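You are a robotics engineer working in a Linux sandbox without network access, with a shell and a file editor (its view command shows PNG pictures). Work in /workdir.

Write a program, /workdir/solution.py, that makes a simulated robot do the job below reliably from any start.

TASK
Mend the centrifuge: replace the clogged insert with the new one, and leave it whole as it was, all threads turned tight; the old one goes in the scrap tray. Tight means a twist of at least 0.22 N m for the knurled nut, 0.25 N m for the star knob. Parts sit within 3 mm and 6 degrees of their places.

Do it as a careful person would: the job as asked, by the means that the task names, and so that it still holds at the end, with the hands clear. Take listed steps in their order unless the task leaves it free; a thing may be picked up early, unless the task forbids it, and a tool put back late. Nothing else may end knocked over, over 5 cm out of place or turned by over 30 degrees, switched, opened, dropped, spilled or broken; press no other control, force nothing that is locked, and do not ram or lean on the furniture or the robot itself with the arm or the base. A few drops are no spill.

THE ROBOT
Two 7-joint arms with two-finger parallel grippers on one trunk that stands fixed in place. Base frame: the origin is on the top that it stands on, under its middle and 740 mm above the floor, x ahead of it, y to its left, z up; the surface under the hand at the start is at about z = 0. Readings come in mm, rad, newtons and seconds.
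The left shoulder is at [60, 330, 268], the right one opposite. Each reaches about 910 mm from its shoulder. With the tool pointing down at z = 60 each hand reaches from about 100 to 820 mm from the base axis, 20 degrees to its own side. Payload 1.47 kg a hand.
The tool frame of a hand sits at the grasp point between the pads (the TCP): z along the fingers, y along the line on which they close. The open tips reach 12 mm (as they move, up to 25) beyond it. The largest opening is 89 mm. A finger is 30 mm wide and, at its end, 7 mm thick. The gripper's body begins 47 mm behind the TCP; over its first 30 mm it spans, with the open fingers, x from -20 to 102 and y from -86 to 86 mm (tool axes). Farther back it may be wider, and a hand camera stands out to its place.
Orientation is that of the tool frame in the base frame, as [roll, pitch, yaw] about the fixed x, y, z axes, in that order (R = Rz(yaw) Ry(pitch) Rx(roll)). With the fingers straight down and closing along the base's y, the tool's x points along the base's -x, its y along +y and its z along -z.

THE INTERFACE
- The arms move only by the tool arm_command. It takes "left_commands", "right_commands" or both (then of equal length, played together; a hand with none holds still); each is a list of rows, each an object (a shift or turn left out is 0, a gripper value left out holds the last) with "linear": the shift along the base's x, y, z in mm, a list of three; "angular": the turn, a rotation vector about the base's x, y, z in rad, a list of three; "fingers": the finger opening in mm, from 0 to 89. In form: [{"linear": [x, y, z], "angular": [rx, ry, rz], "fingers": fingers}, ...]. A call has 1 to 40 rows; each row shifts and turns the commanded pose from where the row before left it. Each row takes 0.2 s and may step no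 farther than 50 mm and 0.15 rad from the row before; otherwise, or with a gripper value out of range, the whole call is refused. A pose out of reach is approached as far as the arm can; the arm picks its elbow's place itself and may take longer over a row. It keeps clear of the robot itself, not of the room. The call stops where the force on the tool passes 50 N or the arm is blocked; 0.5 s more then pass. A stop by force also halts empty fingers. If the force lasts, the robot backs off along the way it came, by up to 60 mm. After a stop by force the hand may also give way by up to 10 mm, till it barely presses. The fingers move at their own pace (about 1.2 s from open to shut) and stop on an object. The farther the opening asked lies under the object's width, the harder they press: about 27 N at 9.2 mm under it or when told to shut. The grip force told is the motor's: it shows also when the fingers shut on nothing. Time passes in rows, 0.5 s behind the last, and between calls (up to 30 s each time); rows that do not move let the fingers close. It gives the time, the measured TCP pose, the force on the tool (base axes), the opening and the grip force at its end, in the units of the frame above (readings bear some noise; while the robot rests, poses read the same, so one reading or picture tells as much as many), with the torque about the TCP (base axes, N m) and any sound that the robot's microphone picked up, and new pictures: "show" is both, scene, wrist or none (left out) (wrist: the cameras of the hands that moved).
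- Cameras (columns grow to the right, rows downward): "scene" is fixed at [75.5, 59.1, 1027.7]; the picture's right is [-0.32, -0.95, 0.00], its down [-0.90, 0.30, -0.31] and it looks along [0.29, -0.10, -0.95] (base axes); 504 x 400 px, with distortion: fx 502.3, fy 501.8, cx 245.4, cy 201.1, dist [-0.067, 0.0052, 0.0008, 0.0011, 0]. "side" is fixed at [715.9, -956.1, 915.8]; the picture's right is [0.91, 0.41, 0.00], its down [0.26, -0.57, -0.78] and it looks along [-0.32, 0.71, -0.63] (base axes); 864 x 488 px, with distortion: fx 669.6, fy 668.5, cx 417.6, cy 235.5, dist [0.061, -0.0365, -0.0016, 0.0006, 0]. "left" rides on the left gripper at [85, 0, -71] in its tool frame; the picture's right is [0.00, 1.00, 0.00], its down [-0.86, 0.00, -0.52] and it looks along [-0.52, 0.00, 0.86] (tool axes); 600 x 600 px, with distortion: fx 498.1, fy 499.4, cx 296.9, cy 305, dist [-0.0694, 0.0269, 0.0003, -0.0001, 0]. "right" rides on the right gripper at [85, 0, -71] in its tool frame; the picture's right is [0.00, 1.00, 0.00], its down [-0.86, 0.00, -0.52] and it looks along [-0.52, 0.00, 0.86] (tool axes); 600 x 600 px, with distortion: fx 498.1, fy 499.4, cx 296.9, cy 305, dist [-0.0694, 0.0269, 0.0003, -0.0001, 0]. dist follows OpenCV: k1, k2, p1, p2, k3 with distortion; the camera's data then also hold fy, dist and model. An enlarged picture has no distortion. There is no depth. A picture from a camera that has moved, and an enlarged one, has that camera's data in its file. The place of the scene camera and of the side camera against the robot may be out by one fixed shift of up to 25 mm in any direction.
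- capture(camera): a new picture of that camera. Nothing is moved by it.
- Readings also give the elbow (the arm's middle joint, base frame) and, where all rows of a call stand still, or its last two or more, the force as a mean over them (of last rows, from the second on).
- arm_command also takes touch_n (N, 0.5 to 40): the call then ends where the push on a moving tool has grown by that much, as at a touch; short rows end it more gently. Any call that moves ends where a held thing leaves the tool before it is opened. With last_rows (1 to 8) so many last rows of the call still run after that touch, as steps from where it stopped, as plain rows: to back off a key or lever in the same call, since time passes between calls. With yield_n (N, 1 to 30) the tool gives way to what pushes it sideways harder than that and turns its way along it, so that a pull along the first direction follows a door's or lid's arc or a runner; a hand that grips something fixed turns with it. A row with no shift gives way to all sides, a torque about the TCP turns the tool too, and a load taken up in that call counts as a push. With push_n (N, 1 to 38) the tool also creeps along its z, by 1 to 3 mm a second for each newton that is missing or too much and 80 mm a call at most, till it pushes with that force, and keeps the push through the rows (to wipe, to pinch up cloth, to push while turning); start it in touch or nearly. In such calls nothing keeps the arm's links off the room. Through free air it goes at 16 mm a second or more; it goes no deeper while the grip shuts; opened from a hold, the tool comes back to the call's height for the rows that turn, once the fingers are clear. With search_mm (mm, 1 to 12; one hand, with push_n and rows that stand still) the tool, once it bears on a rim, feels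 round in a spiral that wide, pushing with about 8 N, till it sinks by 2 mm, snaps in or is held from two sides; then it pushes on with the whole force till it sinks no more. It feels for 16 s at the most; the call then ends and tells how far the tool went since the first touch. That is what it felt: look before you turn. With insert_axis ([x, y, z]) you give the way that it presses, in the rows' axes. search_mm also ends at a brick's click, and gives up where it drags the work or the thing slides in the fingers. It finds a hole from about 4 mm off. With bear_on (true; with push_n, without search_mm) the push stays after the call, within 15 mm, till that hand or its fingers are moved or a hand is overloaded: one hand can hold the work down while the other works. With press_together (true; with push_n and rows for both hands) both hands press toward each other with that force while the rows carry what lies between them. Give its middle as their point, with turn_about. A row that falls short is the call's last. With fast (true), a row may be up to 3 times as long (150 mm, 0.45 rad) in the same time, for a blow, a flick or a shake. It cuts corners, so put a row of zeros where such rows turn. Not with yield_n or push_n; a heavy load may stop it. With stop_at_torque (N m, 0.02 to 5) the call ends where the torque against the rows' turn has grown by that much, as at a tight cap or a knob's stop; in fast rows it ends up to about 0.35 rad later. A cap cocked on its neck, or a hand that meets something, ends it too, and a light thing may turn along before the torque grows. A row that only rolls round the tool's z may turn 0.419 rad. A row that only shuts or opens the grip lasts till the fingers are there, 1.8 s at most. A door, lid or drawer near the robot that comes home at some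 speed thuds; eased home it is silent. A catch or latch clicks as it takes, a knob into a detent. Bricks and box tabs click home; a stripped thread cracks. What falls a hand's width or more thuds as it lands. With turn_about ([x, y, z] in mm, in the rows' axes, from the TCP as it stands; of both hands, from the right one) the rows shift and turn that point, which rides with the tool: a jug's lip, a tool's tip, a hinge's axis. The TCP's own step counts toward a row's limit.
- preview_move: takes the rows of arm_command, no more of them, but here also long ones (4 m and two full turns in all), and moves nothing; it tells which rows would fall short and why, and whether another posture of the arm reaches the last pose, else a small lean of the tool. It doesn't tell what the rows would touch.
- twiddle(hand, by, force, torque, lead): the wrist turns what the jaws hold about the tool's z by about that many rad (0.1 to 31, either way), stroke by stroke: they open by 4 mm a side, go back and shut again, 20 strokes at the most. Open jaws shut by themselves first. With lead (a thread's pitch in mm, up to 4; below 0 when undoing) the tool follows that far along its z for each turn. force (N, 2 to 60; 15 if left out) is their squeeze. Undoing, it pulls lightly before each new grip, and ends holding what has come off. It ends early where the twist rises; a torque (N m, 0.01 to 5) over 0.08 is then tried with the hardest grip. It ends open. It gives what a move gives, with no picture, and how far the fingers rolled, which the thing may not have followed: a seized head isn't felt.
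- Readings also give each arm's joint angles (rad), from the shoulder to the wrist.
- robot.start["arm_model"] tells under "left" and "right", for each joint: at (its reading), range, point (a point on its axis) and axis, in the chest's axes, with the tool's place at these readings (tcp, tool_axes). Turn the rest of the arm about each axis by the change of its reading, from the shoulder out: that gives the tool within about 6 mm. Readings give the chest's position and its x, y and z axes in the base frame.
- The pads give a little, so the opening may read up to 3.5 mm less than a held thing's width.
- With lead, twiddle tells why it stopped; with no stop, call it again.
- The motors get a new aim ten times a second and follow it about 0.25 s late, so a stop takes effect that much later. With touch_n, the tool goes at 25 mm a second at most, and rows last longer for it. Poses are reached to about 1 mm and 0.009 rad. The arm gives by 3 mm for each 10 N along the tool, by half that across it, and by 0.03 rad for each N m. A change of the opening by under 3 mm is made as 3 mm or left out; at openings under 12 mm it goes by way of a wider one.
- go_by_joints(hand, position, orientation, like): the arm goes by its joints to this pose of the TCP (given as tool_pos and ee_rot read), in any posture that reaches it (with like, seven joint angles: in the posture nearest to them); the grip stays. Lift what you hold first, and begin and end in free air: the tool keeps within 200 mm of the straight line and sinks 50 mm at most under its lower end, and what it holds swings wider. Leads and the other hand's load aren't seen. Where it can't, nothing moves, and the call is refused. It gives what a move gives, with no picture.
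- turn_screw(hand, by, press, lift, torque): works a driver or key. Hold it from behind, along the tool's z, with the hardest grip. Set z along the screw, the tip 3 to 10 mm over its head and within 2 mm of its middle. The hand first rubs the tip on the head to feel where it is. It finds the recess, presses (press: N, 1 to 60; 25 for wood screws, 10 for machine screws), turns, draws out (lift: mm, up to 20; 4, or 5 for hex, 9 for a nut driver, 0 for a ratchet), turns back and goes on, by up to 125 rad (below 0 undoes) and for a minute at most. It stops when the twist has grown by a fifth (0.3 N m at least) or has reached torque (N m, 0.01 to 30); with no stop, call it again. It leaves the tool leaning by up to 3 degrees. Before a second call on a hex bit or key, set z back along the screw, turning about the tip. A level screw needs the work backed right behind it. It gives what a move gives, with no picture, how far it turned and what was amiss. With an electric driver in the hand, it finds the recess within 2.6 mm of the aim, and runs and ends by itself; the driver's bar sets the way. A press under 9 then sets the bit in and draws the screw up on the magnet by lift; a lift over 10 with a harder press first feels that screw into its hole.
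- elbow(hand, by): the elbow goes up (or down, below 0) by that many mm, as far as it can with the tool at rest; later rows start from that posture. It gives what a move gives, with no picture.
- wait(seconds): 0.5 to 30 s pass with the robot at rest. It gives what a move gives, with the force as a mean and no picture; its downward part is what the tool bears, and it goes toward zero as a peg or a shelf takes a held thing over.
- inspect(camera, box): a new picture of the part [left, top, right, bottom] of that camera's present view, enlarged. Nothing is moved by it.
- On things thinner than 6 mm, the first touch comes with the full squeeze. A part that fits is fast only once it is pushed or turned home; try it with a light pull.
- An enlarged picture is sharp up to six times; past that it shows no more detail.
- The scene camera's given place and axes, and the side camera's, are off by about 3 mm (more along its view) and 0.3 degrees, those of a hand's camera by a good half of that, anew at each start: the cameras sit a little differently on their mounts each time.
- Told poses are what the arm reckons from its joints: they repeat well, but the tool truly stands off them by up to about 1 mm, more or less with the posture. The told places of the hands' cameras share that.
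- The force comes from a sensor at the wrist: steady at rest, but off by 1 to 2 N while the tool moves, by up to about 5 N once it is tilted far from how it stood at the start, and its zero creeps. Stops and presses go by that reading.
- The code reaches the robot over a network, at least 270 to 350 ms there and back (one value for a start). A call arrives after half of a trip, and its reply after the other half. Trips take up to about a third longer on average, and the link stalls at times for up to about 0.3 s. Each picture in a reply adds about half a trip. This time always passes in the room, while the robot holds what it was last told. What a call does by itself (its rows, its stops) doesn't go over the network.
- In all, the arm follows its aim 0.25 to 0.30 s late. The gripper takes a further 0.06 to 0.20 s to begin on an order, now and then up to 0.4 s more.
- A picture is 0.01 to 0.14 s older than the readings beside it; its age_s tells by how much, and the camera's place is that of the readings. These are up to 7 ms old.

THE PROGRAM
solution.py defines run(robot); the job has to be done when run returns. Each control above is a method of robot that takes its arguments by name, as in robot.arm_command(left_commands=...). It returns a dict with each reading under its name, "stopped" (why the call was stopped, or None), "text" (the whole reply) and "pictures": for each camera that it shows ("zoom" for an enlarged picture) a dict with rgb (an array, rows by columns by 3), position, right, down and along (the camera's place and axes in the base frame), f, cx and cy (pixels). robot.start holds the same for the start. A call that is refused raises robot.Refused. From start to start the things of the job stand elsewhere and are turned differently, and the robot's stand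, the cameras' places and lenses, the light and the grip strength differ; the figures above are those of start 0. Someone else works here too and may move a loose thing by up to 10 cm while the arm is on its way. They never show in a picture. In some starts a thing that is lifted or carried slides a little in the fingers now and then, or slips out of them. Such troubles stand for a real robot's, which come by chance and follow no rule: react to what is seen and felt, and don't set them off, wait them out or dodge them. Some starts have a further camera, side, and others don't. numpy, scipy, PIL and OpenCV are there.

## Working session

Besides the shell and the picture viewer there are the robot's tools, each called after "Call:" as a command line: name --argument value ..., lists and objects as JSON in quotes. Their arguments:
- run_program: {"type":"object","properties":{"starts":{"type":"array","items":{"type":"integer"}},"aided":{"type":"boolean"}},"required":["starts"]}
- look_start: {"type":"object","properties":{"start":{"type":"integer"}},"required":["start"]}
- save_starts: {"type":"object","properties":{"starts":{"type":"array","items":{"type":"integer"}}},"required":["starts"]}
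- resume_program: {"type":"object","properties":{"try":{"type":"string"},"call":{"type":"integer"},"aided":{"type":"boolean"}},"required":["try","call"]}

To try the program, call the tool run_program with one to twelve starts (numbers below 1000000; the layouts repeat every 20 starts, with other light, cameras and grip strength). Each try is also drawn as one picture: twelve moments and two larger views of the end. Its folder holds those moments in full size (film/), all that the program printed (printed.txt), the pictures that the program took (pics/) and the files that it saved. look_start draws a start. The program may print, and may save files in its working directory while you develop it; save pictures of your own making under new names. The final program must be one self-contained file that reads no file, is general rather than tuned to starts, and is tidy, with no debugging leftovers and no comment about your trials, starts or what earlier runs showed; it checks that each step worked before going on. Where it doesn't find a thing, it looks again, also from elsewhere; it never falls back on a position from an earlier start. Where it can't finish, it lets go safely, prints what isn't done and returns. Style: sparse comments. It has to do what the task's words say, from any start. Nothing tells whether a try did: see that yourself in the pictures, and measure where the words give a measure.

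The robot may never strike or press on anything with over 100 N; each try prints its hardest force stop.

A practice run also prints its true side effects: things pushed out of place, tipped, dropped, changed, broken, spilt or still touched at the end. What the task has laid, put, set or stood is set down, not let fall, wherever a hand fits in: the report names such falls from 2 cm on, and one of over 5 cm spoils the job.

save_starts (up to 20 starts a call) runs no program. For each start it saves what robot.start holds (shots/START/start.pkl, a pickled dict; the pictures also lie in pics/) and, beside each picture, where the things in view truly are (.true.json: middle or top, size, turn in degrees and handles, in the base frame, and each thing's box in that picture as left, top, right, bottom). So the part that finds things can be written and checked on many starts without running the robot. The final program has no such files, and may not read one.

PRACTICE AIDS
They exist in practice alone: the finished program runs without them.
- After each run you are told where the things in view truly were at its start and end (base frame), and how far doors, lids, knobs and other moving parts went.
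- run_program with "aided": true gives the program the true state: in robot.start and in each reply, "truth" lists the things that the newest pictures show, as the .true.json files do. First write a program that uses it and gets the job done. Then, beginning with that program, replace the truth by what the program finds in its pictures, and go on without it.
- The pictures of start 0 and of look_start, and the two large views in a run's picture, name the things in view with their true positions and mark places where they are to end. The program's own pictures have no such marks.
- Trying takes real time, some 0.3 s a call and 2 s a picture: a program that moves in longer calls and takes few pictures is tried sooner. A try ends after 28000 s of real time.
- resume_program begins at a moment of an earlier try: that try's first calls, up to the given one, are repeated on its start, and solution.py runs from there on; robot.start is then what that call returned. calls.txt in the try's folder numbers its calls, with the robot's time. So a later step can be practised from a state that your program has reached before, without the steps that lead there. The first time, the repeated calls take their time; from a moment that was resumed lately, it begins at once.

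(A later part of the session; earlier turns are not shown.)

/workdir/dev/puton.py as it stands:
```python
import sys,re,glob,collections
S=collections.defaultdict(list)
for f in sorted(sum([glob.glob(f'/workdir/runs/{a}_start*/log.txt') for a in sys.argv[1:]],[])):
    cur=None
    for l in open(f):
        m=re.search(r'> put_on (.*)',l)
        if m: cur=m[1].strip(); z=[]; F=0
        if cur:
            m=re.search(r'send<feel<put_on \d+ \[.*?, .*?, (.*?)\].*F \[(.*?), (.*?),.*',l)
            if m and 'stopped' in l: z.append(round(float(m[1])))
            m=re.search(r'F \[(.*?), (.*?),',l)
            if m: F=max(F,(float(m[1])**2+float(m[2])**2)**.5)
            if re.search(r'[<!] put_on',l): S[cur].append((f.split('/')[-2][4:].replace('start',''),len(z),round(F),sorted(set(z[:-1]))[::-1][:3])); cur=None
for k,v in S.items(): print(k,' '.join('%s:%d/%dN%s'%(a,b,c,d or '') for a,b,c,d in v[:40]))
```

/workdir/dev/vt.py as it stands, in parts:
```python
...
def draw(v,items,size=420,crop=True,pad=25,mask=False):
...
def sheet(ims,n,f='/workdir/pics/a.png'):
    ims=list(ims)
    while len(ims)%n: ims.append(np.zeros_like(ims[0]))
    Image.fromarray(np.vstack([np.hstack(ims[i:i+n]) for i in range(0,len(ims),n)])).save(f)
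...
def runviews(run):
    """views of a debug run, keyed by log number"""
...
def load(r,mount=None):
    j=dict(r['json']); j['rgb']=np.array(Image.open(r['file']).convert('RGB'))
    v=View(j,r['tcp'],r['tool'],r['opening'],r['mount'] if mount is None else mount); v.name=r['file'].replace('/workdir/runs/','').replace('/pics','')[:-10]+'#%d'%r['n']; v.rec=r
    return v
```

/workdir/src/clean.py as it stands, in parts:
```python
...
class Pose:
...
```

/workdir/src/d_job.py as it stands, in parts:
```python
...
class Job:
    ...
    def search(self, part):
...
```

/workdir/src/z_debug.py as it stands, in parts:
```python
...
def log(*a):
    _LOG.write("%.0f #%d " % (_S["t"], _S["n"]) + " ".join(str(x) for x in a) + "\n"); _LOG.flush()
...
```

Call:
run_program --starts '[40,41,42,43,44,45,46,51,54,56,57,58]'

```text
start 40: the program ran to its end; ended at 1101 s after 486 calls; force stops 0; side effects: none; picture: runs/019_start40/film.png
truly, at the start (base frame, mm): new insert middle [356.0, 94.0, 27.0], turned 122.0 degrees; outer cover middle [370.0, -50.0, 99.0], turned -90.0 degrees; star knob middle [370.0, -50.0, 180.0], turned -90.0 degrees; scrap tray top [283.0, -279.0, 4.0], turned -51.0 degrees; scrap tray middle [283.0, -279.0, 15.0], turned -51.0 degrees; leaflet middle [618.0, 104.0, 133.0], turned -73.0 degrees
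truly, at the end (base frame, mm): new insert middle [371.0, -50.0, 67.0], turned 124.0 degrees; outer cover middle [370.0, -50.0, 99.0], turned -89.0 degrees; star knob middle [370.0, -50.0, 180.0], turned 45.0 degrees; clogged insert middle [284.0, -280.0, 31.0], turned 46.0 degrees; scrap tray top [283.0, -279.0, 4.0], turned -51.0 degrees; rotor liner box middle [660.0, -470.0, 35.0], turned -76.0 degrees
the knurled nut does not come off; looking again
The centrifuge is mended.
t 1100.9

start 41: the program ran to its end; ended at 1082 s after 475 calls; force stops 0; side effects: none; picture: runs/019_start41/film.png
truly, at the start (base frame, mm): new insert middle [207.0, 212.0, 27.0], turned -10.0 degrees; outer cover middle [370.0, 50.0, 99.0], turned -90.0 degrees; star knob middle [370.0, 50.0, 180.0], turned -90.0 degrees; scrap tray top [391.0, -257.0, 4.0], turned -90.0 degrees; leaflet middle [562.0, 333.0, 133.0], turned -81.0 degrees; scrap tray middle [391.0, -257.0, 15.0], turned -90.0 degrees
truly, at the end (base frame, mm): new insert middle [370.0, 50.0, 67.0], turned -50.0 degrees; outer cover middle [370.0, 50.0, 99.0], turned -90.0 degrees; star knob middle [370.0, 50.0, 180.0], turned 54.0 degrees; clogged insert middle [392.0, -258.0, 31.0], turned -129.0 degrees; scrap tray top [391.0, -257.0, 4.0], turned -90.0 degrees
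the right arm did not arrive; looking again
The centrifuge is mended.
t 1081.3

start 42: the program ran to its end; ended at 1199 s after 527 calls; force stops 0; side effects: none; picture: runs/019_start42/film.png
truly, at the start (base frame, mm): new insert middle [216.0, 128.0, 27.0], turned -12.0 degrees; outer cover middle [320.0, 100.0, 99.0], turned -90.0 degrees; star knob middle [320.0, 100.0, 180.0], turned -90.0 degrees; scrap tray top [166.0, -114.0, 4.0], turned -94.0 degrees; leaflet middle [529.0, 418.0, 133.0], turned -86.0 degrees
truly, at the end (base frame, mm): new insert middle [320.0, 100.0, 67.0], turned -159.0 degrees; outer cover middle [320.0, 100.0, 99.0], turned -89.0 degrees; star knob middle [320.0, 100.0, 180.0], turned -24.0 degrees; clogged insert middle [166.0, -114.0, 31.0], turned -71.0 degrees; scrap tray top [166.0, -114.0, 4.0], turned -94.0 degrees
the star knob slipped out of the fingers; looking again
the separator cone slipped out of the fingers; looking again
the thrust collar is not where it was; looking again
The centrifuge is mended.
t 1198.9

start 43: the program ran to its end; ended at 1013 s after 518 calls; force stops 0; side effects: none; picture: runs/019_start43/film.png
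truly, at the start (base frame, mm): new insert middle [325.0, 173.0, 27.0], turned -113.0 degrees; outer cover middle [220.0, 100.0, 99.0], turned -90.0 degrees; star knob middle [220.0, 100.0, 180.0], turned -90.0 degrees; scrap tray top [170.0, -140.0, 4.0], turned -105.0 degrees; leaflet middle [504.0, 252.0, 133.0], turned -93.0 degrees; turbo kit box middle [760.0, 520.0, 60.0], turned 83.0 degrees
truly, at the end (base frame, mm): new insert middle [274.0, 251.0, 27.0], turned 132.0 degrees; separator cone middle [548.0, -48.0, 11.0], turned 126.0 degrees; rotor cover middle [351.0, -375.0, 42.0], turned 176.0 degrees; thrust collar middle [350.0, -49.0, 6.0], turned -146.0 degrees; outer cover middle [524.0, -200.0, 71.0], turned -84.0 degrees; knurled nut middle [350.0, -224.0, 7.0], turned -21.0 degrees; star knob middle [450.0, -100.0, 11.0], turned 31.0 degrees; clogged insert middle [168.0, -140.0, 31.0], turned -84.0 degrees; scrap tray top [170.0, -140.0, 4.0], turned -105.0 degrees; rotor liner box middle [510.0, -320.0, 35.0], turned -76.0 degrees
there is no way to the new insert; looking again
there is no way to the new insert; looking again
there is no way to the new insert; looking again
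there is no way to the new insert; looking again
there is no way to the new insert; looking again
there is no way to the new insert; looking again
there is no way to the new insert; looking again
there is no way to the new insert; looking again
there is no way to the new insert; looking again
there is no way to the new insert; looking again
Stopped: there is no way to the new insert. Not done: fit the new insert, fit the separator cone, fit the rotor cover, fit the knurled nut, fit the thrust collar, fit the outer cover, fit the star knob
t 1013.2

start 44: the program ran to its end; ended at 1133 s after 511 calls; force stops 0; side effects: none; picture: runs/019_start44/film.png
truly, at the start (base frame, mm): new insert middle [411.0, 277.0, 27.0], turned -63.0 degrees; outer cover middle [370.0, 150.0, 99.0], turned -90.0 degrees; star knob middle [370.0, 150.0, 180.0], turned -90.0 degrees; scrap tray top [193.0, -173.0, 4.0], turned -58.0 degrees; leaflet middle [610.0, 280.0, 133.0], turned -87.0 degrees
truly, at the end (base frame, mm): new insert middle [370.0, 150.0, 67.0], turned 54.0 degrees; outer cover middle [370.0, 151.0, 99.0], turned -90.0 degrees; star knob middle [370.0, 150.0, 180.0], turned -105.0 degrees; clogged insert middle [195.0, -173.0, 31.0], turned -68.0 degrees; scrap tray top [193.0, -173.0, 4.0], turned -58.0 degrees
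the outer cover slipped out of the fingers; looking again
the outer cover is not where it was; looking again
the separator cone is not where it was; looking again
The centrifuge is mended.
t 1132.4

start 45: the program ran to its end; ended at 1194 s after 525 calls; force stops 0; side effects: none; picture: runs/019_start45/film.png
truly, at the start (base frame, mm): new insert middle [344.0, 223.0, 27.0], turned -112.0 degrees; outer cover middle [370.0, 50.0, 99.0], turned -90.0 degrees; star knob middle [370.0, 50.0, 180.0], turned -90.0 degrees; scrap tray top [275.0, -177.0, 4.0], turned -63.0 degrees; scrap tray middle [275.0, -177.0, 15.0], turned -63.0 degrees
truly, at the end (base frame, mm): new insert middle [370.0, 50.0, 67.0], turned -5.0 degrees; outer cover middle [370.0, 50.0, 99.0], turned -90.0 degrees; star knob middle [370.0, 50.0, 180.0], turned 68.0 degrees; clogged insert middle [275.0, -180.0, 31.0], turned 98.0 degrees; scrap tray top [275.0, -177.0, 4.0], turned -63.0 degrees
the star knob does not go on; looking again
The centrifuge is mended.
t 1193.9

start 46: the program ran to its end; ended at 1067 s after 472 calls; force stops 0; side effects: none; picture: runs/019_start46/film.png
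truly, at the start (base frame, mm): new insert middle [207.0, 267.0, 27.0], turned -108.0 degrees; outer cover middle [320.0, 100.0, 99.0], turned -90.0 degrees; star knob middle [320.0, 100.0, 180.0], turned -90.0 degrees; scrap tray top [317.0, -233.0, 4.0], turned -109.0 degrees; scrap tray middle [317.0, -233.0, 15.0], turned -109.0 degrees; leaflet middle [582.0, 223.0, 133.0], turned -89.0 degrees
truly, at the end (base frame, mm): new insert middle [320.0, 100.0, 67.0], turned -156.0 degrees; outer cover middle [320.0, 100.0, 99.0], turned -87.0 degrees; star knob middle [320.0, 100.0, 180.0], turned 79.0 degrees; clogged insert middle [318.0, -233.0, 31.0], turned -113.0 degrees; scrap tray top [317.0, -233.0, 4.0], turned -109.0 degrees
the outer cover is not where it was; looking again
The centrifuge is mended.
t 1067.2

start 51: the program ran to its end; ended at 1104 s after 490 calls; force stops 0; side effects: none; picture: runs/019_start51/film.png
truly, at the start (base frame, mm): new insert middle [305.0, 106.0, 27.0], turned 64.0 degrees; outer cover middle [370.0, -100.0, 99.0], turned -90.0 degrees; star knob middle [370.0, -100.0, 180.0], turned -90.0 degrees; scrap tray top [337.0, -378.0, 4.0], turned -67.0 degrees; leaflet middle [593.0, 212.0, 133.0], turned -79.0 degrees
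truly, at the end (base frame, mm): new insert middle [370.0, -101.0, 67.0], turned 175.0 degrees; outer cover middle [370.0, -100.0, 99.0], turned -89.0 degrees; star knob middle [370.0, -100.0, 180.0], turned 120.0 degrees; clogged insert middle [338.0, -377.0, 31.0], turned -151.0 degrees; scrap tray top [337.0, -378.0, 4.0], turned -67.0 degrees; rotor liner box middle [660.0, -520.0, 35.0], turned -76.0 degrees; scrap tray middle [337.0, -378.0, 15.0], turned -67.0 degrees
The centrifuge is mended.
t 1103.9

start 54: the program ran to its end; ended at 1235 s after 530 calls; force stops 0; side effects: none; picture: runs/019_start54/film.png
truly, at the start (base frame, mm): new insert middle [320.0, 116.0, 27.0], turned 49.0 degrees; outer cover middle [320.0, 0.0, 99.0], turned -90.0 degrees; star knob middle [320.0, 0.0, 180.0], turned -90.0 degrees; scrap tray top [361.0, -240.0, 4.0], turned -86.0 degrees; leaflet middle [524.0, 216.0, 133.0], turned -92.0 degrees
truly, at the end (base frame, mm): new insert middle [320.0, 1.0, 67.0], turned 101.0 degrees; outer cover middle [320.0, 0.0, 99.0], turned -91.0 degrees; star knob middle [320.0, 0.0, 180.0], turned 74.0 degrees; clogged insert middle [363.0, -241.0, 31.0], turned 26.0 degrees; scrap tray top [361.0, -240.0, 4.0], turned -86.0 degrees; rotor liner box middle [610.0, -420.0, 35.0], turned -76.0 degrees
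the star knob does not go on; looking again
The centrifuge is mended.
t 1234.5

start 56: the program ran to its end; ended at 511 s after 247 calls; force stops 0; side effects: none; picture: runs/019_start56/film.png
truly, at the start (base frame, mm): new insert middle [302.0, 309.0, 27.0], turned -17.0 degrees; outer cover middle [370.0, 150.0, 99.0], turned -90.0 degrees; star knob middle [370.0, 150.0, 180.0], turned -90.0 degrees; scrap tray top [216.0, -196.0, 4.0], turned -72.0 degrees
truly, at the end (base frame, mm): new insert middle [302.0, 309.0, 27.0], turned -17.0 degrees; separator cone middle [370.0, 150.0, 96.0], turned -90.0 degrees; rotor cover middle [178.0, -253.0, 45.0], turned 20.0 degrees; thrust collar middle [225.0, 25.0, 6.0], turned -82.0 degrees; outer cover middle [476.0, -125.0, 71.0], turned -121.0 degrees; knurled nut middle [401.0, -275.0, 7.0], turned -71.0 degrees; star knob middle [376.0, -24.0, 11.0], turned 164.0 degrees; clogged insert middle [370.0, 150.0, 67.0], turned -90.0 degrees; scrap tray top [204.0, -209.0, 4.0], turned -76.0 degrees
the rotor cover slipped out of the fingers; looking again
Stopped: the rotor cover is lost. Not done: take off the rotor cover, take off the separator cone, scrap the clogged insert, fit the new insert, fit the separator cone, fit the rotor cover, fit the knurled nut, fit the thrust collar, fit the outer cover, fit the star knob
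t 511.1

start 57: the program ran to its end; ended at 1201 s after 520 calls; force stops 0; side effects: none; picture: runs/019_start57/film.png
truly, at the start (base frame, mm): new insert middle [224.0, 156.0, 27.0], turned 114.0 degrees; outer cover middle [270.0, 0.0, 99.0], turned -90.0 degrees; star knob middle [270.0, 0.0, 180.0], turned -90.0 degrees; scrap tray top [270.0, -310.0, 4.0], turned -115.0 degrees; leaflet middle [532.0, 117.0, 133.0], turned -84.0 degrees; scrap tray middle [270.0, -310.0, 15.0], turned -115.0 degrees
truly, at the end (base frame, mm): new insert middle [270.0, 1.0, 67.0], turned -154.0 degrees; outer cover middle [270.0, 0.0, 99.0], turned -89.0 degrees; star knob middle [270.0, 0.0, 180.0], turned 32.0 degrees; clogged insert middle [270.0, -309.0, 31.0], turned -142.0 degrees; scrap tray top [270.0, -310.0, 4.0], turned -115.0 degrees; rotor liner box middle [560.0, -420.0, 35.0], turned -76.0 degrees
the rotor cover is not where it was; looking again
The centrifuge is mended.
t 1200.5

start 58: the program ran to its end; ended at 1337 s after 584 calls; force stops 0; side effects: none; picture: runs/019_start58/film.png
truly, at the start (base frame, mm): new insert middle [185.0, 274.0, 27.0], turned -128.0 degrees; outer cover middle [320.0, 100.0, 99.0], turned -90.0 degrees; star knob middle [320.0, 100.0, 180.0], turned -90.0 degrees; scrap tray top [149.0, -143.0, 4.0], turned -118.0 degrees; leaflet middle [524.0, 282.0, 133.0], turned -89.0 degrees
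truly, at the end (base frame, mm): new insert middle [320.0, 101.0, 67.0], turned 123.0 degrees; outer cover middle [320.0, 100.0, 99.0], turned -89.0 degrees; star knob middle [320.0, 100.0, 180.0], turned -101.0 degrees; clogged insert middle [153.0, -144.0, 31.0], turned 65.0 degrees; scrap tray top [149.0, -143.0, 4.0], turned -118.0 degrees
the star knob does not go on; looking again
the star knob does not go on; looking again
The centrifuge is mended.
t 1337.1
```

```bash
cd /workdir; grep -n -B22 -m1 "slipped" runs/019_start56/log.txt | cut -c1-190; grep -n -A14 -m1 "> recover" runs/019_start56/log.txt | cut -c1-190; ls runs/019_start56/pics | tail -30 | tr '\n' ' '; cat dev/vt.py
```

```text
206-389 #176 < travel right 0.0 79.0 60 = True
207-391 #177   r send<settle<take_off 2 [368.7, 150.7, 223.3] q7 3 F [0.5, 0.2, 0.2] Tz -0.02 w 60.1 0.1  
208-395 #178   r send<feel<take_off 5 [368.7, 150.8, 141.0] q7 4 F [0.3, 0.1, 0.0] Tz -0.01 w 60.1 0.1  
209-395 #179    sight BOWL P([368.78, 150.22, 37.11] y-30 l0 s0.67) d [-0.24, -0.27, -0.89]
210-397 #180   r send<fingers<close_on 1 [369.3, 150.8, 141.4] q7 4 F [2.5, -1.1, 0.9] Tz -0.03 w 35.3 28.3  
211-399 #181   r send<feel<take_off 1 [369.4, 150.2, 149.9] q7 4 F [3.8, 0.0, -2.2] Tz -0.01 w 35.3 28.0  
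212-401 #182   r send<follow<go 9 [368.4, 150.6, 309.8] q7 3 F [0.6, 0.0, -0.9] Tz -0.01 w 35.3 28.0  
213-401 #182 > stand right
214-401 #182 > set_down right
215-401 #183   preview right hand would fall short: row 10, 11 (row 10: the arm is stretched; short by 18.0 mm and 0.035 rad; another posture of the arm reaches the last pose)
216-401 #184   preview right hand would fall short: row 11, 12, 13 (row 11: the arm is stretched; short by 12.0 mm and 0.035 rad; another posture of the arm reaches the last pose)
217-401 #185   preview right hand would fall short: row 9, 10 (row 9: the arm is stretched; short by 31.0 mm and 0.035 rad; another posture of the arm reaches the last pose)
218-401 #186   preview right hand would fall short: row 13, 14 (row 13: the arm is stretched; short by 21.0 mm and 0.07 rad; another posture of the arm reaches the last pose)
219-401 #187   preview right hand would fall short: row 7, 8, 9 (row 7: the arm is stretched; short by 13.0 mm and 0.0 rad; another posture of the arm reaches the last pose)
220-401 #187 < travel right 0.0 45 = False
221-401 #188   preview right hand would fall short: row 13, 14, 15, 16, 17, 18 (row 13: the arm is stretched; short by 9.0 mm and 0.035 rad; another posture of the arm reaches the last pose)
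222-401 #189   preview right hand would fall short: row 9, 10, 11, 12, 13 (row 9: the arm is stretched; short by 4.0 mm and 0.035 rad; another posture of the arm reaches the last pose)
223-401 #190   preview right hand would fall short: row 9, 10, 11, 12, 13, 14 (row 9: the arm is stretched; short by 11.0 mm and 0.017 rad; another posture of the arm reaches the last pose)
224-401 #191   preview right hand would fall short: row 12, 13, 14, 15, 16, 17 (row 12: the arm is stretched; short by 18.0 mm and 0.07 rad; another posture of the arm reaches the last pose)
225-401 #192   preview right hand would fall short: row 8, 9, 10, 11, 12 (row 8: the arm is stretched; short by 13.0 mm and 0.017 rad; another posture of the arm reaches the last pose)
226-401 #192 < travel right 0.0 45 = False
227-409 #194   r send<follow<travel 14 [349.5, -125.3, 261.4] q7 15 F [0.4, 0.0, 0.2] Tz -0.02 w 0.0 16.4 stopped in row 14 (right hand): the held thing left the tool; the commanded pose is 
228:409 #194 ! travel the rotor cover slipped out of the fingers
232:409 #194 > recover rotor cover
233-411 #195   r send<fingers<back_off 1 [349.4, -125.6, 261.2] q7 15 F [0.4, 0.2, 0.3] Tz -0.01 w 59.6 0.1  
234-412 #196   r send<feel<back_off 2 [349.6, -125.4, 286.5] q7 15 F [0.5, 0.2, 0.1] Tz -0.02 w 59.6 0.1  
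235-412 #196 > search rotor cover
236-415 #198   r send<follow<travel 7 [319.5, -146.1, 419.3] q7 2 F [0.4, -0.5, 1.3] Tz 0.04 w 88.4 0.1  
237-415 #198 < travel right -31.0 = True
238-417 #199   r send<rest<overlook 3 [319.6, -146.0, 419.2] q7 2 F [0.4, -0.5, 1.4] Tz 0.04 w 88.4 0.0  
239-417 #200 < find_upright rotor cover 0.6 = None
240-423 #202   r send<follow<travel 14 [314.6, 197.6, 420.9] q7 -1 F [0.3, -0.3, 1.7] Tz 0.01 w 88.4 0.1  
241-423 #202 < travel right -31.0 = True
242-424 #203   r send<rest<overlook 3 [314.5, 197.6, 420.7] q7 -0 F [0.1, -0.4, 1.8] Tz 0.01 w 88.4 0.1  
243-424 #204 < find_upright rotor cover 0.6 = None
244-429 #206   r send<follow<travel 10 [355.1, -26.3, 419.9] q7 -1 F [0.3, -0.5, 1.4] Tz 0.04 w 88.4 0.0  
245-429 #206 < travel right -31.0 = True
246-431 #207   r send<rest<overlook 3 [355.1, -25.8, 419.9] q7 -1 F [0.4, -0.5, 1.4] Tz 0.05 w 88.4 0.1  
152_right.json 152_right.png 205_right.json 205_right.png 208_right.json 208_right.png 216_right.json 216_right.png 238_right.json 238_right.png 242_right.json 242_right.png 247_right.json 247_right.png 251_right.json 251_right.png 256_right.json 256_right.png 262_right.json 262_right.png 266_right.json 266_right.png 270_right.json 270_right.png 274_right.json 274_right.png 279_right.json 279_right.png 285_right.json 285_right.png import sys,json,glob,numpy as np,cv2
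sys.path.insert(0,'/workdir/src')
from clean import *
from PIL import Image
# camera axes in tool frame
def view(f,opening=89,mount=None):
    if not f.startswith('/'): f='/workdir/runs/'+f
    d=json.load(open(f[:-4]+'.json')); d['rgb']=np.array(Image.open(f).convert('RGB'))
    A=np.array([d['right'],d['down'],d['along']])
    c,s=0.8565,0.5162
    B=np.array([[0,1,0],[-c,0,-s],[-s,0,c]])
    tool=A.T@B; u,_,v=np.linalg.svd(tool); tool=u@v
    tcp=np.array(d['position'])-tool@np.array([85,0,-71.])
    v=View(d,tcp,tool,opening,np.zeros(3) if mount is None else mount); v.name=f.replace('/workdir/runs/','').replace('/pics','')
    return v
def draw(v,items,size=420,crop=True,pad=25,mask=False):
    im=np.uint8(255*(v.rgb/255)**0.7)
    if mask: im[v.covered]=im[v.covered]*0.6+np.array([80,0,0])
    px=[v.project(v.edges_of(s,p,5)[0]) for s,p in items]
    if crop and px:
        a=np.clip(np.vstack(px),0,600); c=(a.min(0)+a.max(0))/2; h=(a.max(0)-a.min(0)).max()/2+pad
    else: c=np.array([300,300.]); h=300
    k=size/2/h; M=np.array([[-k,0,size/2+k*c[0]],[0,-k,size/2+k*c[1]]])
    out=cv2.warpAffine(im,M,(size,size),flags=cv2.INTER_CUBIC)
    for a in px:
        for q in a@M[:,:2].T+M[:,2]: cv2.circle(out,tuple(np.int32(q*16)),14,(0,255,0),-1,cv2.LINE_AA,4)
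    cv2.putText(out,v.name[-26:],(2,12),0,0.4,(255,255,0))
    return out
def sheet(ims,n,f='/workdir/pics/a.png'):
    ims=list(ims)
    while len(ims)%n: ims.append(np.zeros_like(ims[0]))
    Image.fromarray(np.vstack([np.hstack(ims[i:i+n]) for i in range(0,len(ims),n)])).save(f)
import pickle,os
def runviews(run):
    """views of a debug run, keyed by log number"""
    d=pickle.load(open(f'/workdir/runs/{run}/dump.pkl','rb'))
    files=[f for f in sorted(glob.glob(f'/workdir/runs/{run}/pics/*.png'),key=lambda f:int(os.path.basename(f).split('_')[0])) if not os.path.basename(f).startswith('000')]
    out={}
    k=0
    for r in d['views']:
        while k<len(files):
            j=json.load(open(files[k][:-4]+'.json')); k+=1
            if np.abs(np.array(j['position'])-r['told']).max()<0.06: break
        else: break
        r['file']=files[k-1]; r['json']=j; out[r['n']]=r
    return d,out
def load(r,mount=None):
    j=dict(r['json']); j['rgb']=np.array(Image.open(r['file']).convert('RGB'))
    v=View(j,r['tcp'],r['tool'],r['opening'],r['mount'] if mount is None else mount); v.name=r['file'].replace('/workdir/runs/','').replace('/pics','')[:-10]+'#%d'%r['n']; v.rec=r
    return v
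```

```bash
cd /workdir; cat > dev/show.py <<'EOF'
import sys; sys.path.insert(0,'/workdir/dev')
from vt import *
ims=[]
for a in sys.argv[1:]:
    run,ns=a.split(':'); d,V=runviews(run)
    for n in ns.split(','):
        n=min(V,key=lambda k:abs(k-int(n))); v=load(V[n])
        fits=[(globals()[f[2]],Pose(f[5],f[6])) for f in V[n]['fits']]
        ims.append(draw(v,fits,size=450,crop=False))
sheet(ims,min(3,len(ims)))
EOF
python3 dev/show.py 019_start56:200,208,212
```

```text
(no output)
```

View /workdir/pics/a.png

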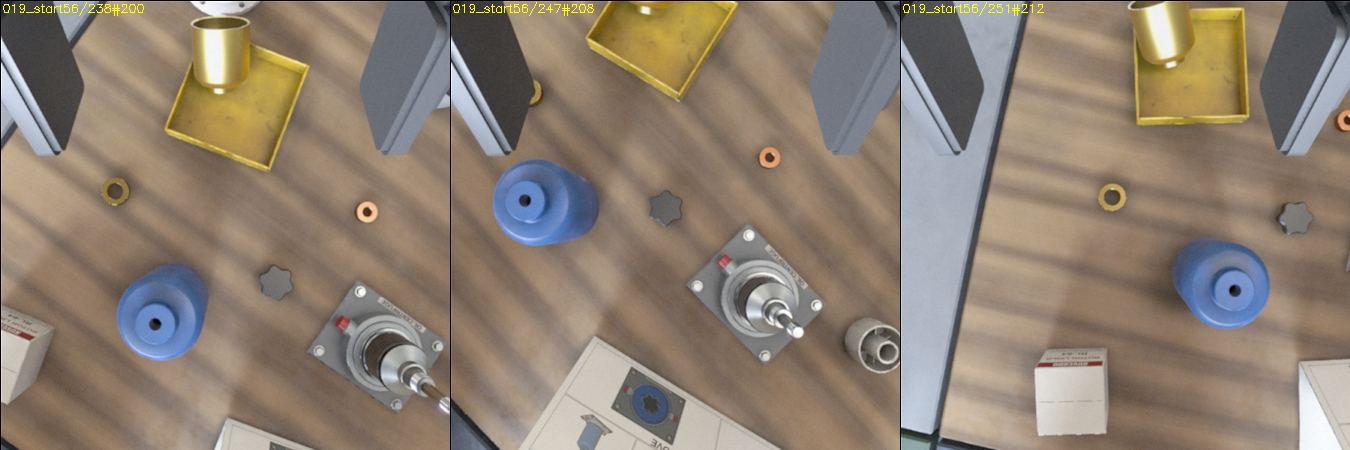

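```bash
cd /workdir; awk '/> install new/{f=1} f' runs/019_start43/log.txt | cut -c1-200 | awk '/> recover/{c++} c<1' | head -50; python3 dev/show.py 019_start43:8,330,345
```

```text
550 #234 > install new insert
550 #234 > fetch new insert
550 #234 > pick_up right new insert
550 #234 < travel right 45 63.3 89 = False
550 #234 < pick_up = False
550 #234 > shift new insert
550 #234 > pick_up right new insert 8
558 #236   r send<follow<travel 26 [323.1, 173.7, 109.3] q7 -122 F [-0.4, 0.0, 0.3] Tz 0.01 w 82.1 0.1  
558 #236 < travel right 0 78.1 82 = True
559 #237   r send<feel<pick_up 1 [323.1, 173.6, 109.5] q7 -122 F [-0.6, 0.1, 0.6] Tz 0.01 w 82.1 0.1  
559 #238    sight INSERT P([324.51, 172.66, 0.0] y0 l0 s0.94) d [1.28, -0.47, 0.0]
561 #239   r send<settle<pick_up 2 [325.1, 172.8, 109.4] q7 -123 F [-0.3, 0.2, 0.3] Tz 0.01 w 82.1 0.1  
565 #240   r send<feel<pick_up 4 [324.7, 172.2, 30.7] q7 -123 F [-0.2, 0.0, 0.6] Tz 0.01 w 82.1 0.0  
565 #241    sight INSERT P([324.77, 172.74, 0.0] y0 l0 s0.79) d [0.26, 0.09, 0.0]
568 #242   r send<fingers<close_on 1 [324.7, 172.3, 31.2] q7 -123 F [-0.2, -0.1, 0.9] Tz 0.01 w 63.6 27.2  
570 #243   r send<follow<go 4 [324.7, 172.5, 50.9] q7 -123 F [-0.1, 0.3, 0.1] Tz 0.0 w 63.6 27.4  
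570 #243 < pick_up = True
570 #243 > stand right
570 #243 > set_down right
576 #245   r send<follow<travel 19 [274.9, 250.4, 75.8] q7 -12 F [-0.3, 0.3, -0.3] Tz 0.01 w 63.6 27.5  
576 #245 < travel right 0 45 = True
576 #246    sight_load INSERT P([274.12, 249.63, 44.45] y-113 l0 s0.80) d [-1.2, -0.46, -0.15]
582 #247   r send<feel<set_down 12 [275.4, 250.6, 31.1] q7 -13 F [0.1, 0.1, 0.8] Tz 0.01 w 63.6 27.7 stopped in row 11 (right hand): the force on the tool changed by as much as was asked; the 
583 #248   r send<fingers<release 1 [275.4, 250.6, 31.0] q7 -13 F [0.1, 0.2, 0.3] Tz 0.02 w 82.3 0.1  
583 #249    sight INSERT P([274.74, 249.78, 0.0] y-113 l0 s0.79) d [0.12, -0.05, 0.0]
586 #250   r send<follow<go 5 [275.6, 250.1, 93.9] q7 -11 F [-0.2, 0.3, 0.6] Tz 0.01 w 82.3 0.0  
586 #250 > pick_up right new insert
586 #251   preview right hand would fall short: row 11, 12, 13 (row 11: the arm would meet the other arm; short by 0.0 mm and 0.14 rad; another posture of the arm reaches the last pose)
586 #251 < travel right 45 63.3 89 = False
586 #251 < pick_up = False
586 #251 ! fetch there is no way to the new insert
586 #251 ! install there is no way to the new insert
```

View /workdir/pics/a.png

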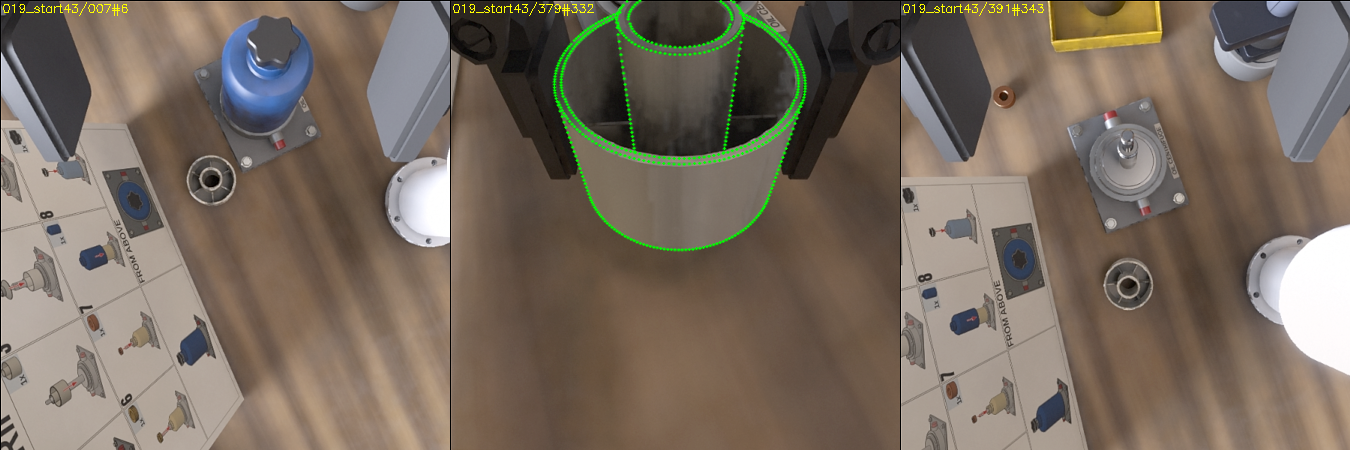

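```bash
cd /workdir; for s in 45 54 58; do awk '/> take_off star/,/> stand/' runs/019_start$s/log.txt | grep "sight" | cut -c1-150;  awk '/> put_on star/,/[<!] put_on/' runs/019_start$s/log.txt | grep -v "<go<put_on\|settle<put_on" | sed 's/stopped in row/ST/; s/(right hand).*//' | cut -c1-140 | awk '/put_on star/{c=0} {c++} c<=8 || /< put_on/' | head -22; echo; done
```

```text
81 #37    sight KNOB P([370.02, 51.47, 169.93] y-30 l0 s0.78) d [0.16, 0.95, 0.93]
909 #395 > put_on star knob
913 #397   r send<follow<travel 13 [369.9, 51.6, 232.1] q7 1 F [0.2, 0.1, 0.3] Tz 0.0 w 42.5 27.2  
913 #397 < travel right 0.0 36.0 None = True
913 #398    sight_load KNOB P([369.38, 51.03, 204.32] y52 l3 s0.80) d [-0.7, -0.79, -0.58]
919 #400   r send<feel<put_on 13 [370.3, 51.6, 210.3] q7 1 F [-0.8, -0.8, 0.8] Tz 0.01 w 42.5 27.4 ST 11 
919 #400 < put_on = True
1025 #454 > put_on star knob
1029 #456   r send<follow<travel 13 [369.2, 51.9, 231.5] q7 1 F [0.3, 0.2, 0.2] Tz 0.0 w 42.5 27.1  
1029 #456 < travel right 0.0 36.0 None = True
1029 #457    sight_load KNOB P([369.32, 52.21, 204.11] y-8 l3 s0.81) d [0.52, -0.19, -0.09]
1035 #459   r send<feel<put_on 13 [369.9, 50.8, 209.9] q7 1 F [0.4, -0.5, 1.1] Tz 0.0 w 42.5 27.1 ST 10 
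1035 #459 < put_on = True

81 #38    sight KNOB P([320.59, 0.73, 169.77] y-30 l0 s0.77) d [0.48, 0.33, 0.77]
960 #402 > put_on star knob
964 #404   r send<follow<travel 13 [321.1, 0.3, 231.8] q7 -5 F [-1.0, 1.1, -1.0] Tz 0.01 w 42.5 26.8  
964 #404 < travel right 0.0 36.0 None = True
964 #405    sight_load KNOB P([319.76, -0.39, 203.99] y52 l2 s0.80) d [-1.43, -0.81, -0.61]
972 #408   r send<feel<put_on 13 [321.9, 1.7, 210.7] q7 -4 F [-1.4, 0.5, 0.0] Tz 0.02 w 42.5 26.9 ST 10 
972 #408 < put_on = True
1078 #463 > put_on star knob
1082 #465   r send<follow<travel 14 [320.7, 0.2, 231.3] q7 0 F [-1.1, 1.4, -0.6] Tz 0.01 w 42.5 27.7  
1082 #465 < travel right 0.0 36.0 None = True
1082 #466    sight_load KNOB P([320.27, 0.97, 205.03] y-67 l0 s0.81) d [-0.25, 0.97, 0.73]
1088 #468   r send<feel<put_on 13 [320.5, -0.1, 205.0] q7 0 F [-1.4, 0.9, -0.5] Tz 0.02 w 42.5 27.2 ST 12 
1088 #468 < put_on = True

72 #35    sight KNOB P([320.67, 100.4, 169.84] y-30 l0 s0.79) d [-0.02, 0.37, 0.84]
925 #391 > put_on star knob
928 #393   r send<follow<travel 9 [321.0, 99.8, 232.7] q7 -5 F [0.4, 0.1, -0.3] Tz 0.01 w 42.3 27.6  
928 #393 < travel right 0.0 36.0 None = True
928 #394    sight_load KNOB P([320.16, 98.76, 205.1] y-1 l3 s0.79) d [-0.98, -1.4, -0.6]
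935 #396   r send<feel<put_on 13 [321.6, 102.6, 211.0] q7 -6 F [0.1, -0.2, 0.7] Tz 0.01 w 42.3 27.6 ST 10 
935 #396 < put_on = True
1051 #453 > put_on star knob
1054 #455   r send<follow<travel 9 [321.8, 100.1, 232.5] q7 0 F [0.3, -0.3, -0.5] Tz 0.01 w 42.3 27.8  
1054 #455 < travel right 0.0 36.0 None = True
1054 #456    sight_load KNOB P([320.39, 98.43, 204.7] y-1 l3 s0.79) d [-1.84, -1.41, -1.11]
1062 #459   r send<feel<put_on 13 [322.4, 101.5, 210.0] q7 1 F [-0.4, -1.1, 0.4] Tz 0.01 w 42.3 27.7 ST 10 
1062 #459 < put_on = True
1173 #514 > put_on star knob
1179 #516   r send<follow<travel 23 [320.1, 99.6, 231.6] q7 -1 F [0.5, -0.3, -0.2] Tz 0.01 w 42.3 27.5  
1179 #516 < travel right 0.0 36.0 None = True
1179 #517    sight_load KNOB P([320.61, 100.64, 205.44] y-121 l0 s0.79) d [0.51, 0.78, 1.04]
1186 #519   r send<feel<put_on 13 [319.7, 99.6, 205.3] q7 -1 F [-0.2, -1.5, 0.7] Tz 0.01 w 42.3 26.8 ST 11 
1186 #519 < put_on = True
```

```bash
cd /workdir; grep -B7 -m1 "does not come off" runs/019_start40/log.txt | cut -c1-200; echo; grep -B5 -m1 "did not arrive" runs/019_start41/log.txt | cut -c1-200; python3 dev/puton.py 019 | cut -c1-330
```

```text
348 #160   r send<roll<unscrew 14 [369.8, -50.3, 158.8] q7 149 F [0.7, 0.7, -0.1] Tz 0.01 w 60.2 0.0  
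350 #161   r send<fingers<close_on 1 [369.9, -50.4, 158.7] q7 149 F [1.1, 0.6, 0.2] Tz 0.01 w 36.8 28.4  
353 #162   r send<roll<unscrew 14 [369.7, -50.3, 159.7] q7 -150 F [0.4, 0.8, -0.1] Tz 0.0 w 36.8 27.8  
354 #163   r send<is_threaded<g 2 [370.6, -50.3, 163.9] q7 -150 F [0.5, 0.6, -0.7] Tz 0.0 w 36.8 28.1  
356 #164   r send<is_threaded<g 1 [369.9, -50.0, 159.4] q7 -150 F [1.1, 0.7, -1.9] Tz 0.0 w 36.8 27.5  
356 #164 < is_threaded = False
357 #165   r send<feel<take_off 1 [369.6, -50.1, 159.2] q7 -150 F [1.0, 1.6, -1.9] Tz 0.0 w 36.8 27.4 stopped in row 1 (right hand): the force on the tool changed by as much as was asked; the  
357 #165 ! take_off the knurled nut does not come off

513 #226    sight INSERT P([205.61, 212.16, 0.37] y0 l0 s0.91) d [-0.06, -0.27, 0.37]
515 #227   r send<settle<pick_up 3 [206.6, 215.8, 40.8] q7 61 F [-0.4, 0.0, -0.2] Tz -0.02 w 88.9 0.1  ['the right forearm leant on something, up to 32 N', 'hardest press of base, trunk or arm so far:
516 #228   r send<settle<pick_up 3 [205.9, 215.9, 41.1] q7 61 F [-0.6, -0.1, -0.6] Tz -0.03 w 88.9 0.1  ['the right forearm leant on something, up to 46 N', 'hardest press of base, trunk or arm so far
519 #229   r send<fingers<close_on 1 [204.3, 214.1, 40.9] q7 61 F [0.1, 1.1, 5.1] Tz -0.05 w 63.8 26.4  ['the right forearm leant on something, up to 47 N', 'hardest press of base, trunk or arm so far
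520 #230   r send<follow<go 4 [203.3, 211.7, 40.8] q7 61 F [-0.2, 0.1, -0.2] Tz -0.02 w 63.8 26.5 stopped in row 3 (right hand): the arm was blocked; the commanded pose is now the measured ['the right
520 #230 ! pick_up the right arm did not arrive
new insert 40:1/2N 41:4/7N[108, 106] 42:1/1N 44:1/1N 45:1/1N 46:1/1N 51:1/1N 54:1/3N 57:1/1N 58:1/1N
separator cone 40:1/1N 41:1/1N 42:1/2N 44:1/1N 45:1/1N 46:1/0N 51:6/5N[164, 151] 54:1/2N 57:1/1N 58:1/1N
rotor cover 40:1/1N 41:1/0N 42:1/1N 44:1/1N 45:1/1N 46:1/0N 51:1/0N 54:1/1N 57:1/1N 58:1/1N
knurled nut 40:1/1N 41:1/0N 42:1/3N 44:1/1N 45:1/1N 46:1/1N 51:1/1N 54:1/1N 57:1/2N 58:1/2N
thrust collar 40:4/2N[210, 209] 41:1/1N 42:2/1N[208] 44:1/1N 45:1/1N 46:1/1N 51:3/1N[208, 195] 54:2/1N[195] 57:1/1N 58:1/1N
outer cover 40:1/2N 41:1/0N 42:1/1N 44:1/1N 45:1/0N 46:1/1N 51:1/2N 54:1/2N 57:1/1N 58:1/1N
star knob 40:1/1N 41:1/1N 42:1/1N 44:1/1N 45:1/1N 45:1/1N 46:1/1N 51:1/0N 54:1/1N 54:1/2N 57:1/1N 58:1/0N 58:1/1N 58:1/2N
```

```bash
cd /workdir; grep -l "leant\|hardest" runs/*/log.txt | tr '\n' ' '; echo; awk '/> install new/{f=1} f' runs/019_start41/log.txt | head -24 | sed 's/stopped in row/ST/' | cut -c1-330; tail -3 runs/019_start41/printed.txt; ls runs/019_start41; grep -n "" runs/019_start41/calls.txt | sed -n '262,270p' | cut -c1-200
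```

```text
runs/013_start4/log.txt runs/019_start41/log.txt 
498 #219 > install new insert
498 #219 > fetch new insert
498 #219 > pick_up right new insert
506 #221   r send<follow<travel 28 [209.6, 213.2, 98.6] q7 65 F [-0.4, -0.1, -0.4] Tz -0.02 w 88.9 0.0  
506 #221 < travel right 45 63.3 89 = True
507 #222   r send<feel<pick_up 1 [209.8, 213.1, 99.6] q7 65 F [-0.4, 0.1, -0.4] Tz -0.01 w 88.9 0.1  
507 #223    sight INSERT P([205.67, 212.43, 0.19] y0 l0 s0.92) d [-0.74, -1.81, 0.19]
509 #224   r send<settle<pick_up 2 [208.7, 212.3, 99.3] q7 65 F [-0.2, 0.0, -0.4] Tz -0.02 w 88.9 0.0  
513 #225   r send<feel<pick_up 4 [207.6, 215.6, 40.6] q7 62 F [-0.3, -0.2, -0.2] Tz -0.04 w 88.9 0.0  ['the right forearm leant on something, up to 36 N']
513 #226    sight INSERT P([205.61, 212.16, 0.37] y0 l0 s0.91) d [-0.06, -0.27, 0.37]
515 #227   r send<settle<pick_up 3 [206.6, 215.8, 40.8] q7 61 F [-0.4, 0.0, -0.2] Tz -0.02 w 88.9 0.1  ['the right forearm leant on something, up to 32 N', 'hardest press of base, trunk or arm so far: 32 N']
516 #228   r send<settle<pick_up 3 [205.9, 215.9, 41.1] q7 61 F [-0.6, -0.1, -0.6] Tz -0.03 w 88.9 0.1  ['the right forearm leant on something, up to 46 N', 'hardest press of base, trunk or arm so far: 46 N']
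519 #229   r send<fingers<close_on 1 [204.3, 214.1, 40.9] q7 61 F [0.1, 1.1, 5.1] Tz -0.05 w 63.8 26.4  ['the right forearm leant on something, up to 47 N', 'hardest press of base, trunk or arm so far: 47 N']
520 #230   r send<follow<go 4 [203.3, 211.7, 40.8] q7 61 F [-0.2, 0.1, -0.2] Tz -0.02 w 63.8 26.5 ST 3 (right hand): the arm was blocked; the commanded pose is now the measured ['the right forearm leant on something, up to 37 N', 'hardest press of base, trunk or arm so far: 47 N', 'stops so far: 1']
520 #230 ! pick_up the right arm did not arrive
520 #230 ! fetch the right arm did not arrive
520 #230 ! install the right arm did not arrive
520 #230 > recover new insert
522 #231   r send<feel<back_off 2 [203.5, 211.5, 66.3] q7 62 F [-0.6, 0.0, -0.7] Tz -0.03 w 63.8 26.4  ['hardest press of base, trunk or arm so far: 47 N', 'stops so far: 1']
527 #233   r send<follow<travel 20 [194.5, 176.8, 419.4] q7 -9 F [-0.5, 0.2, -1.0] Tz -0.05 w 63.8 26.5  ['hardest press of base, trunk or arm so far: 47 N', 'stops so far: 1']
527 #233 < travel right -31.0 = True
529 #234   r send<rest<overlook 3 [194.6, 176.9, 419.2] q7 -9 F [-0.6, 0.3, -0.7] Tz -0.06 w 63.8 26.4  ['hardest press of base, trunk or arm so far: 47 N', 'stops so far: 1']
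529 #235 < find_tray = None
529 #235 > install new insert
the right arm did not arrive; looking again
The centrifuge is mended.
t 1081.3
calls.txt
dump.pkl
film
film.png
log.txt
pics
printed.txt
solution.py
262:262 584.3 s arm_command
263:263 584.8 s preview_move
264:264 588.3 s arm_command
265:265 588.6 s capture
266:266 590.8 s arm_command
267:267 600.3 s arm_command
268:268 605.3 s arm_command
269:269 607.2 s arm_command
270:270 607.5 s capture
```

```bash
cd /workdir; ls runs/019_start41/film | tr '\n' ' '; grep -B4 -m1 "leant" runs/013_start4/log.txt | cut -c1-250; python3 - <<'EOF'
import sys; sys.path.insert(0,'dev')
from vt import *
d,V=runviews('019_start41')
r=V[226]; print(r['tcp'], r['tool'][:,2], r['tcp']-247*r['tool'][:,2])
import pickle
s=pickle.load(open('shots/0/start.pkl','rb'))
for j in s['arm_model']['right']['joints'] if 'joints' in s['arm_model']['right'] else s['arm_model']['right']: print(j)
print({k:v for k,v in s['arm_model']['right'].items() if k!='joints'})
EOF
```

```text
00_0s.png 01_53s.png 02_92s.png 03_133s.png 04_192s.png 05_267s.png 06_331s.png 07_465s.png 08_649s.png 09_803s.png 10_944s.png 11_1082s.png [207.6 215.6  40.6] [-0.67809233  0.18694688 -0.71080353] [375.08880572 169.42411952 216.16847104]
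at
range
point
axis
slides
tcp
tool_axes
{'at': [1.18211, -0.67911, -0.47613, 2.11935, -0.29234, 1.64096, -2.36283], 'range': [[-3.05433, 3.05433], [-2.02458, 2.05949], [-3.05433, 3.05433], [-0.05236, 3.15905], [-3.05433, 3.05433], [-1.65806, 3.10669], [-3.05433, 3.05433]], 'point': [[60.0, -330.0, 0.0], [60.0, -330.0, 0.0], [-9.8, -500.3, 228.0], [26.3, -475.8, 257.3], [281.3, -255.3, 355.5], [281.3, -255.3, 355.5], [335.4, -201.9, 258.6]], 'axis': [[0.0, 0.0, 1.0], [-0.9254, 0.379, 0.0], [-0.2381, -0.5812, 0.7782], [-0.6873, 0.6669, 0.2878], [0.7097, 0.7009, 0.0706], [-0.7027, 0.7115, 0.0004], [0.0, 0.0006, -1.0]], 'slides': [False, False, False, False, False, False, False], 'tcp': [335.4, -201.8, 108.8], 'tool_axes': [[-1.0, -0.0004, 0.0], [-0.0004, 1.0, 0.0006], [0.0, 0.0006, -1.0]]}
```

View /workdir/start0/pics/000_side.png

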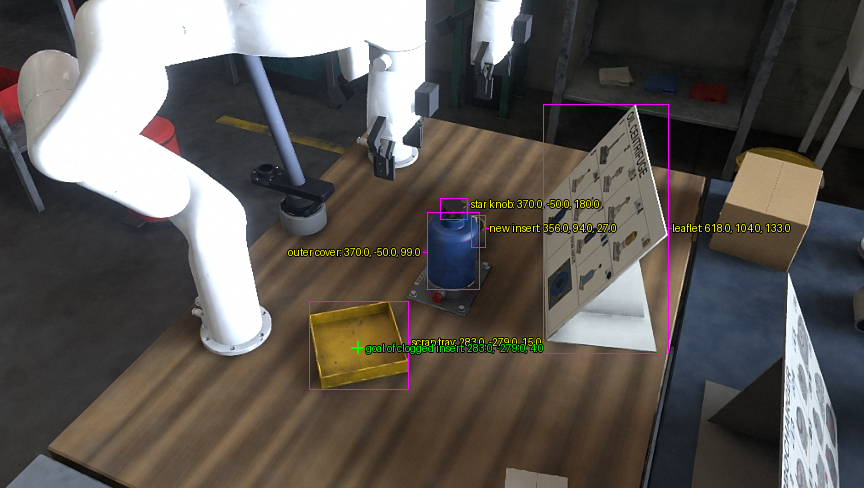

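```bash
cd /workdir; grep -m1 "hardest" runs/013_start4/log.txt | cut -c1-300; python3 - <<'EOF'
import re,glob
for name in ("star knob","knurled nut"):
    out=[]
    for f in sorted(glob.glob('runs/01[569]_start*/log.txt')):
        cur=False
        for l in open(f):
            if '> put_on '+name in l: cur=True; n=0; z=None; foot=None; zs=[]
            if not cur: continue
            m=re.search(r'send<follow<travel \d+ \[.*?, .*?, (.*?)\]',l)
            if m and foot is None: tz=float(m[1])
            m=re.search(r'sight_load \w+ P\(\[.*?, .*?, (.*?)\]',l)
            if m and foot is None: foot=tz-float(m[1])
            m=re.search(r'send<feel<put_on \d+ \[.*?, .*?, (.*?)\]',l)
            if m: z=float(m[1])
            m=re.search(r'send<feel<start_thread \d+ \[.*?, .*?, (.*?)\]',l)
            if m: n+=1
            if '< start_thread' in l: out.append('%.1f/%d%s'%(z-foot,n,'' if 'True' in l else 'X')); cur=False
            if '! put_on' in l or '! start_thread' in l or '< put_on = False' in l: cur=False
    print(name,' '.join(sorted(out)))
EOF
```

```text
669 #303   r send<feel<put_on 31 [370.7, 150.7, 149.7] q7 4 F [-2.6, -3.1, 5.0] Tz -0.15 w 21.6 28.6 stopped in row 26 (right hand): the force on the tool passed its limit at 50 N (the readin ['stops so far: 1, the hardest at 50 N']
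star knob 178.1/1 178.5/1 178.7/1 178.7/1 178.8/1 178.8/1 178.8/1 179.1/1 179.1/1 179.1/1 179.1/1 179.2/1 179.3/1 179.4/1 182.0/1 182.2/1 182.2/1 182.2/4X 182.3/1 182.5/1 182.5/4X 182.6/1 182.9/4X 183.4/4X
knurled nut 131.3/1 131.4/1 131.6/1 131.7/1 131.9/1 131.9/1 132.0/1 132.0/1 132.1/1 132.1/1 132.1/1 132.2/1 132.2/1 132.2/1 132.2/1 132.3/1 132.3/1 132.4/1 132.5/1 132.8/1
```

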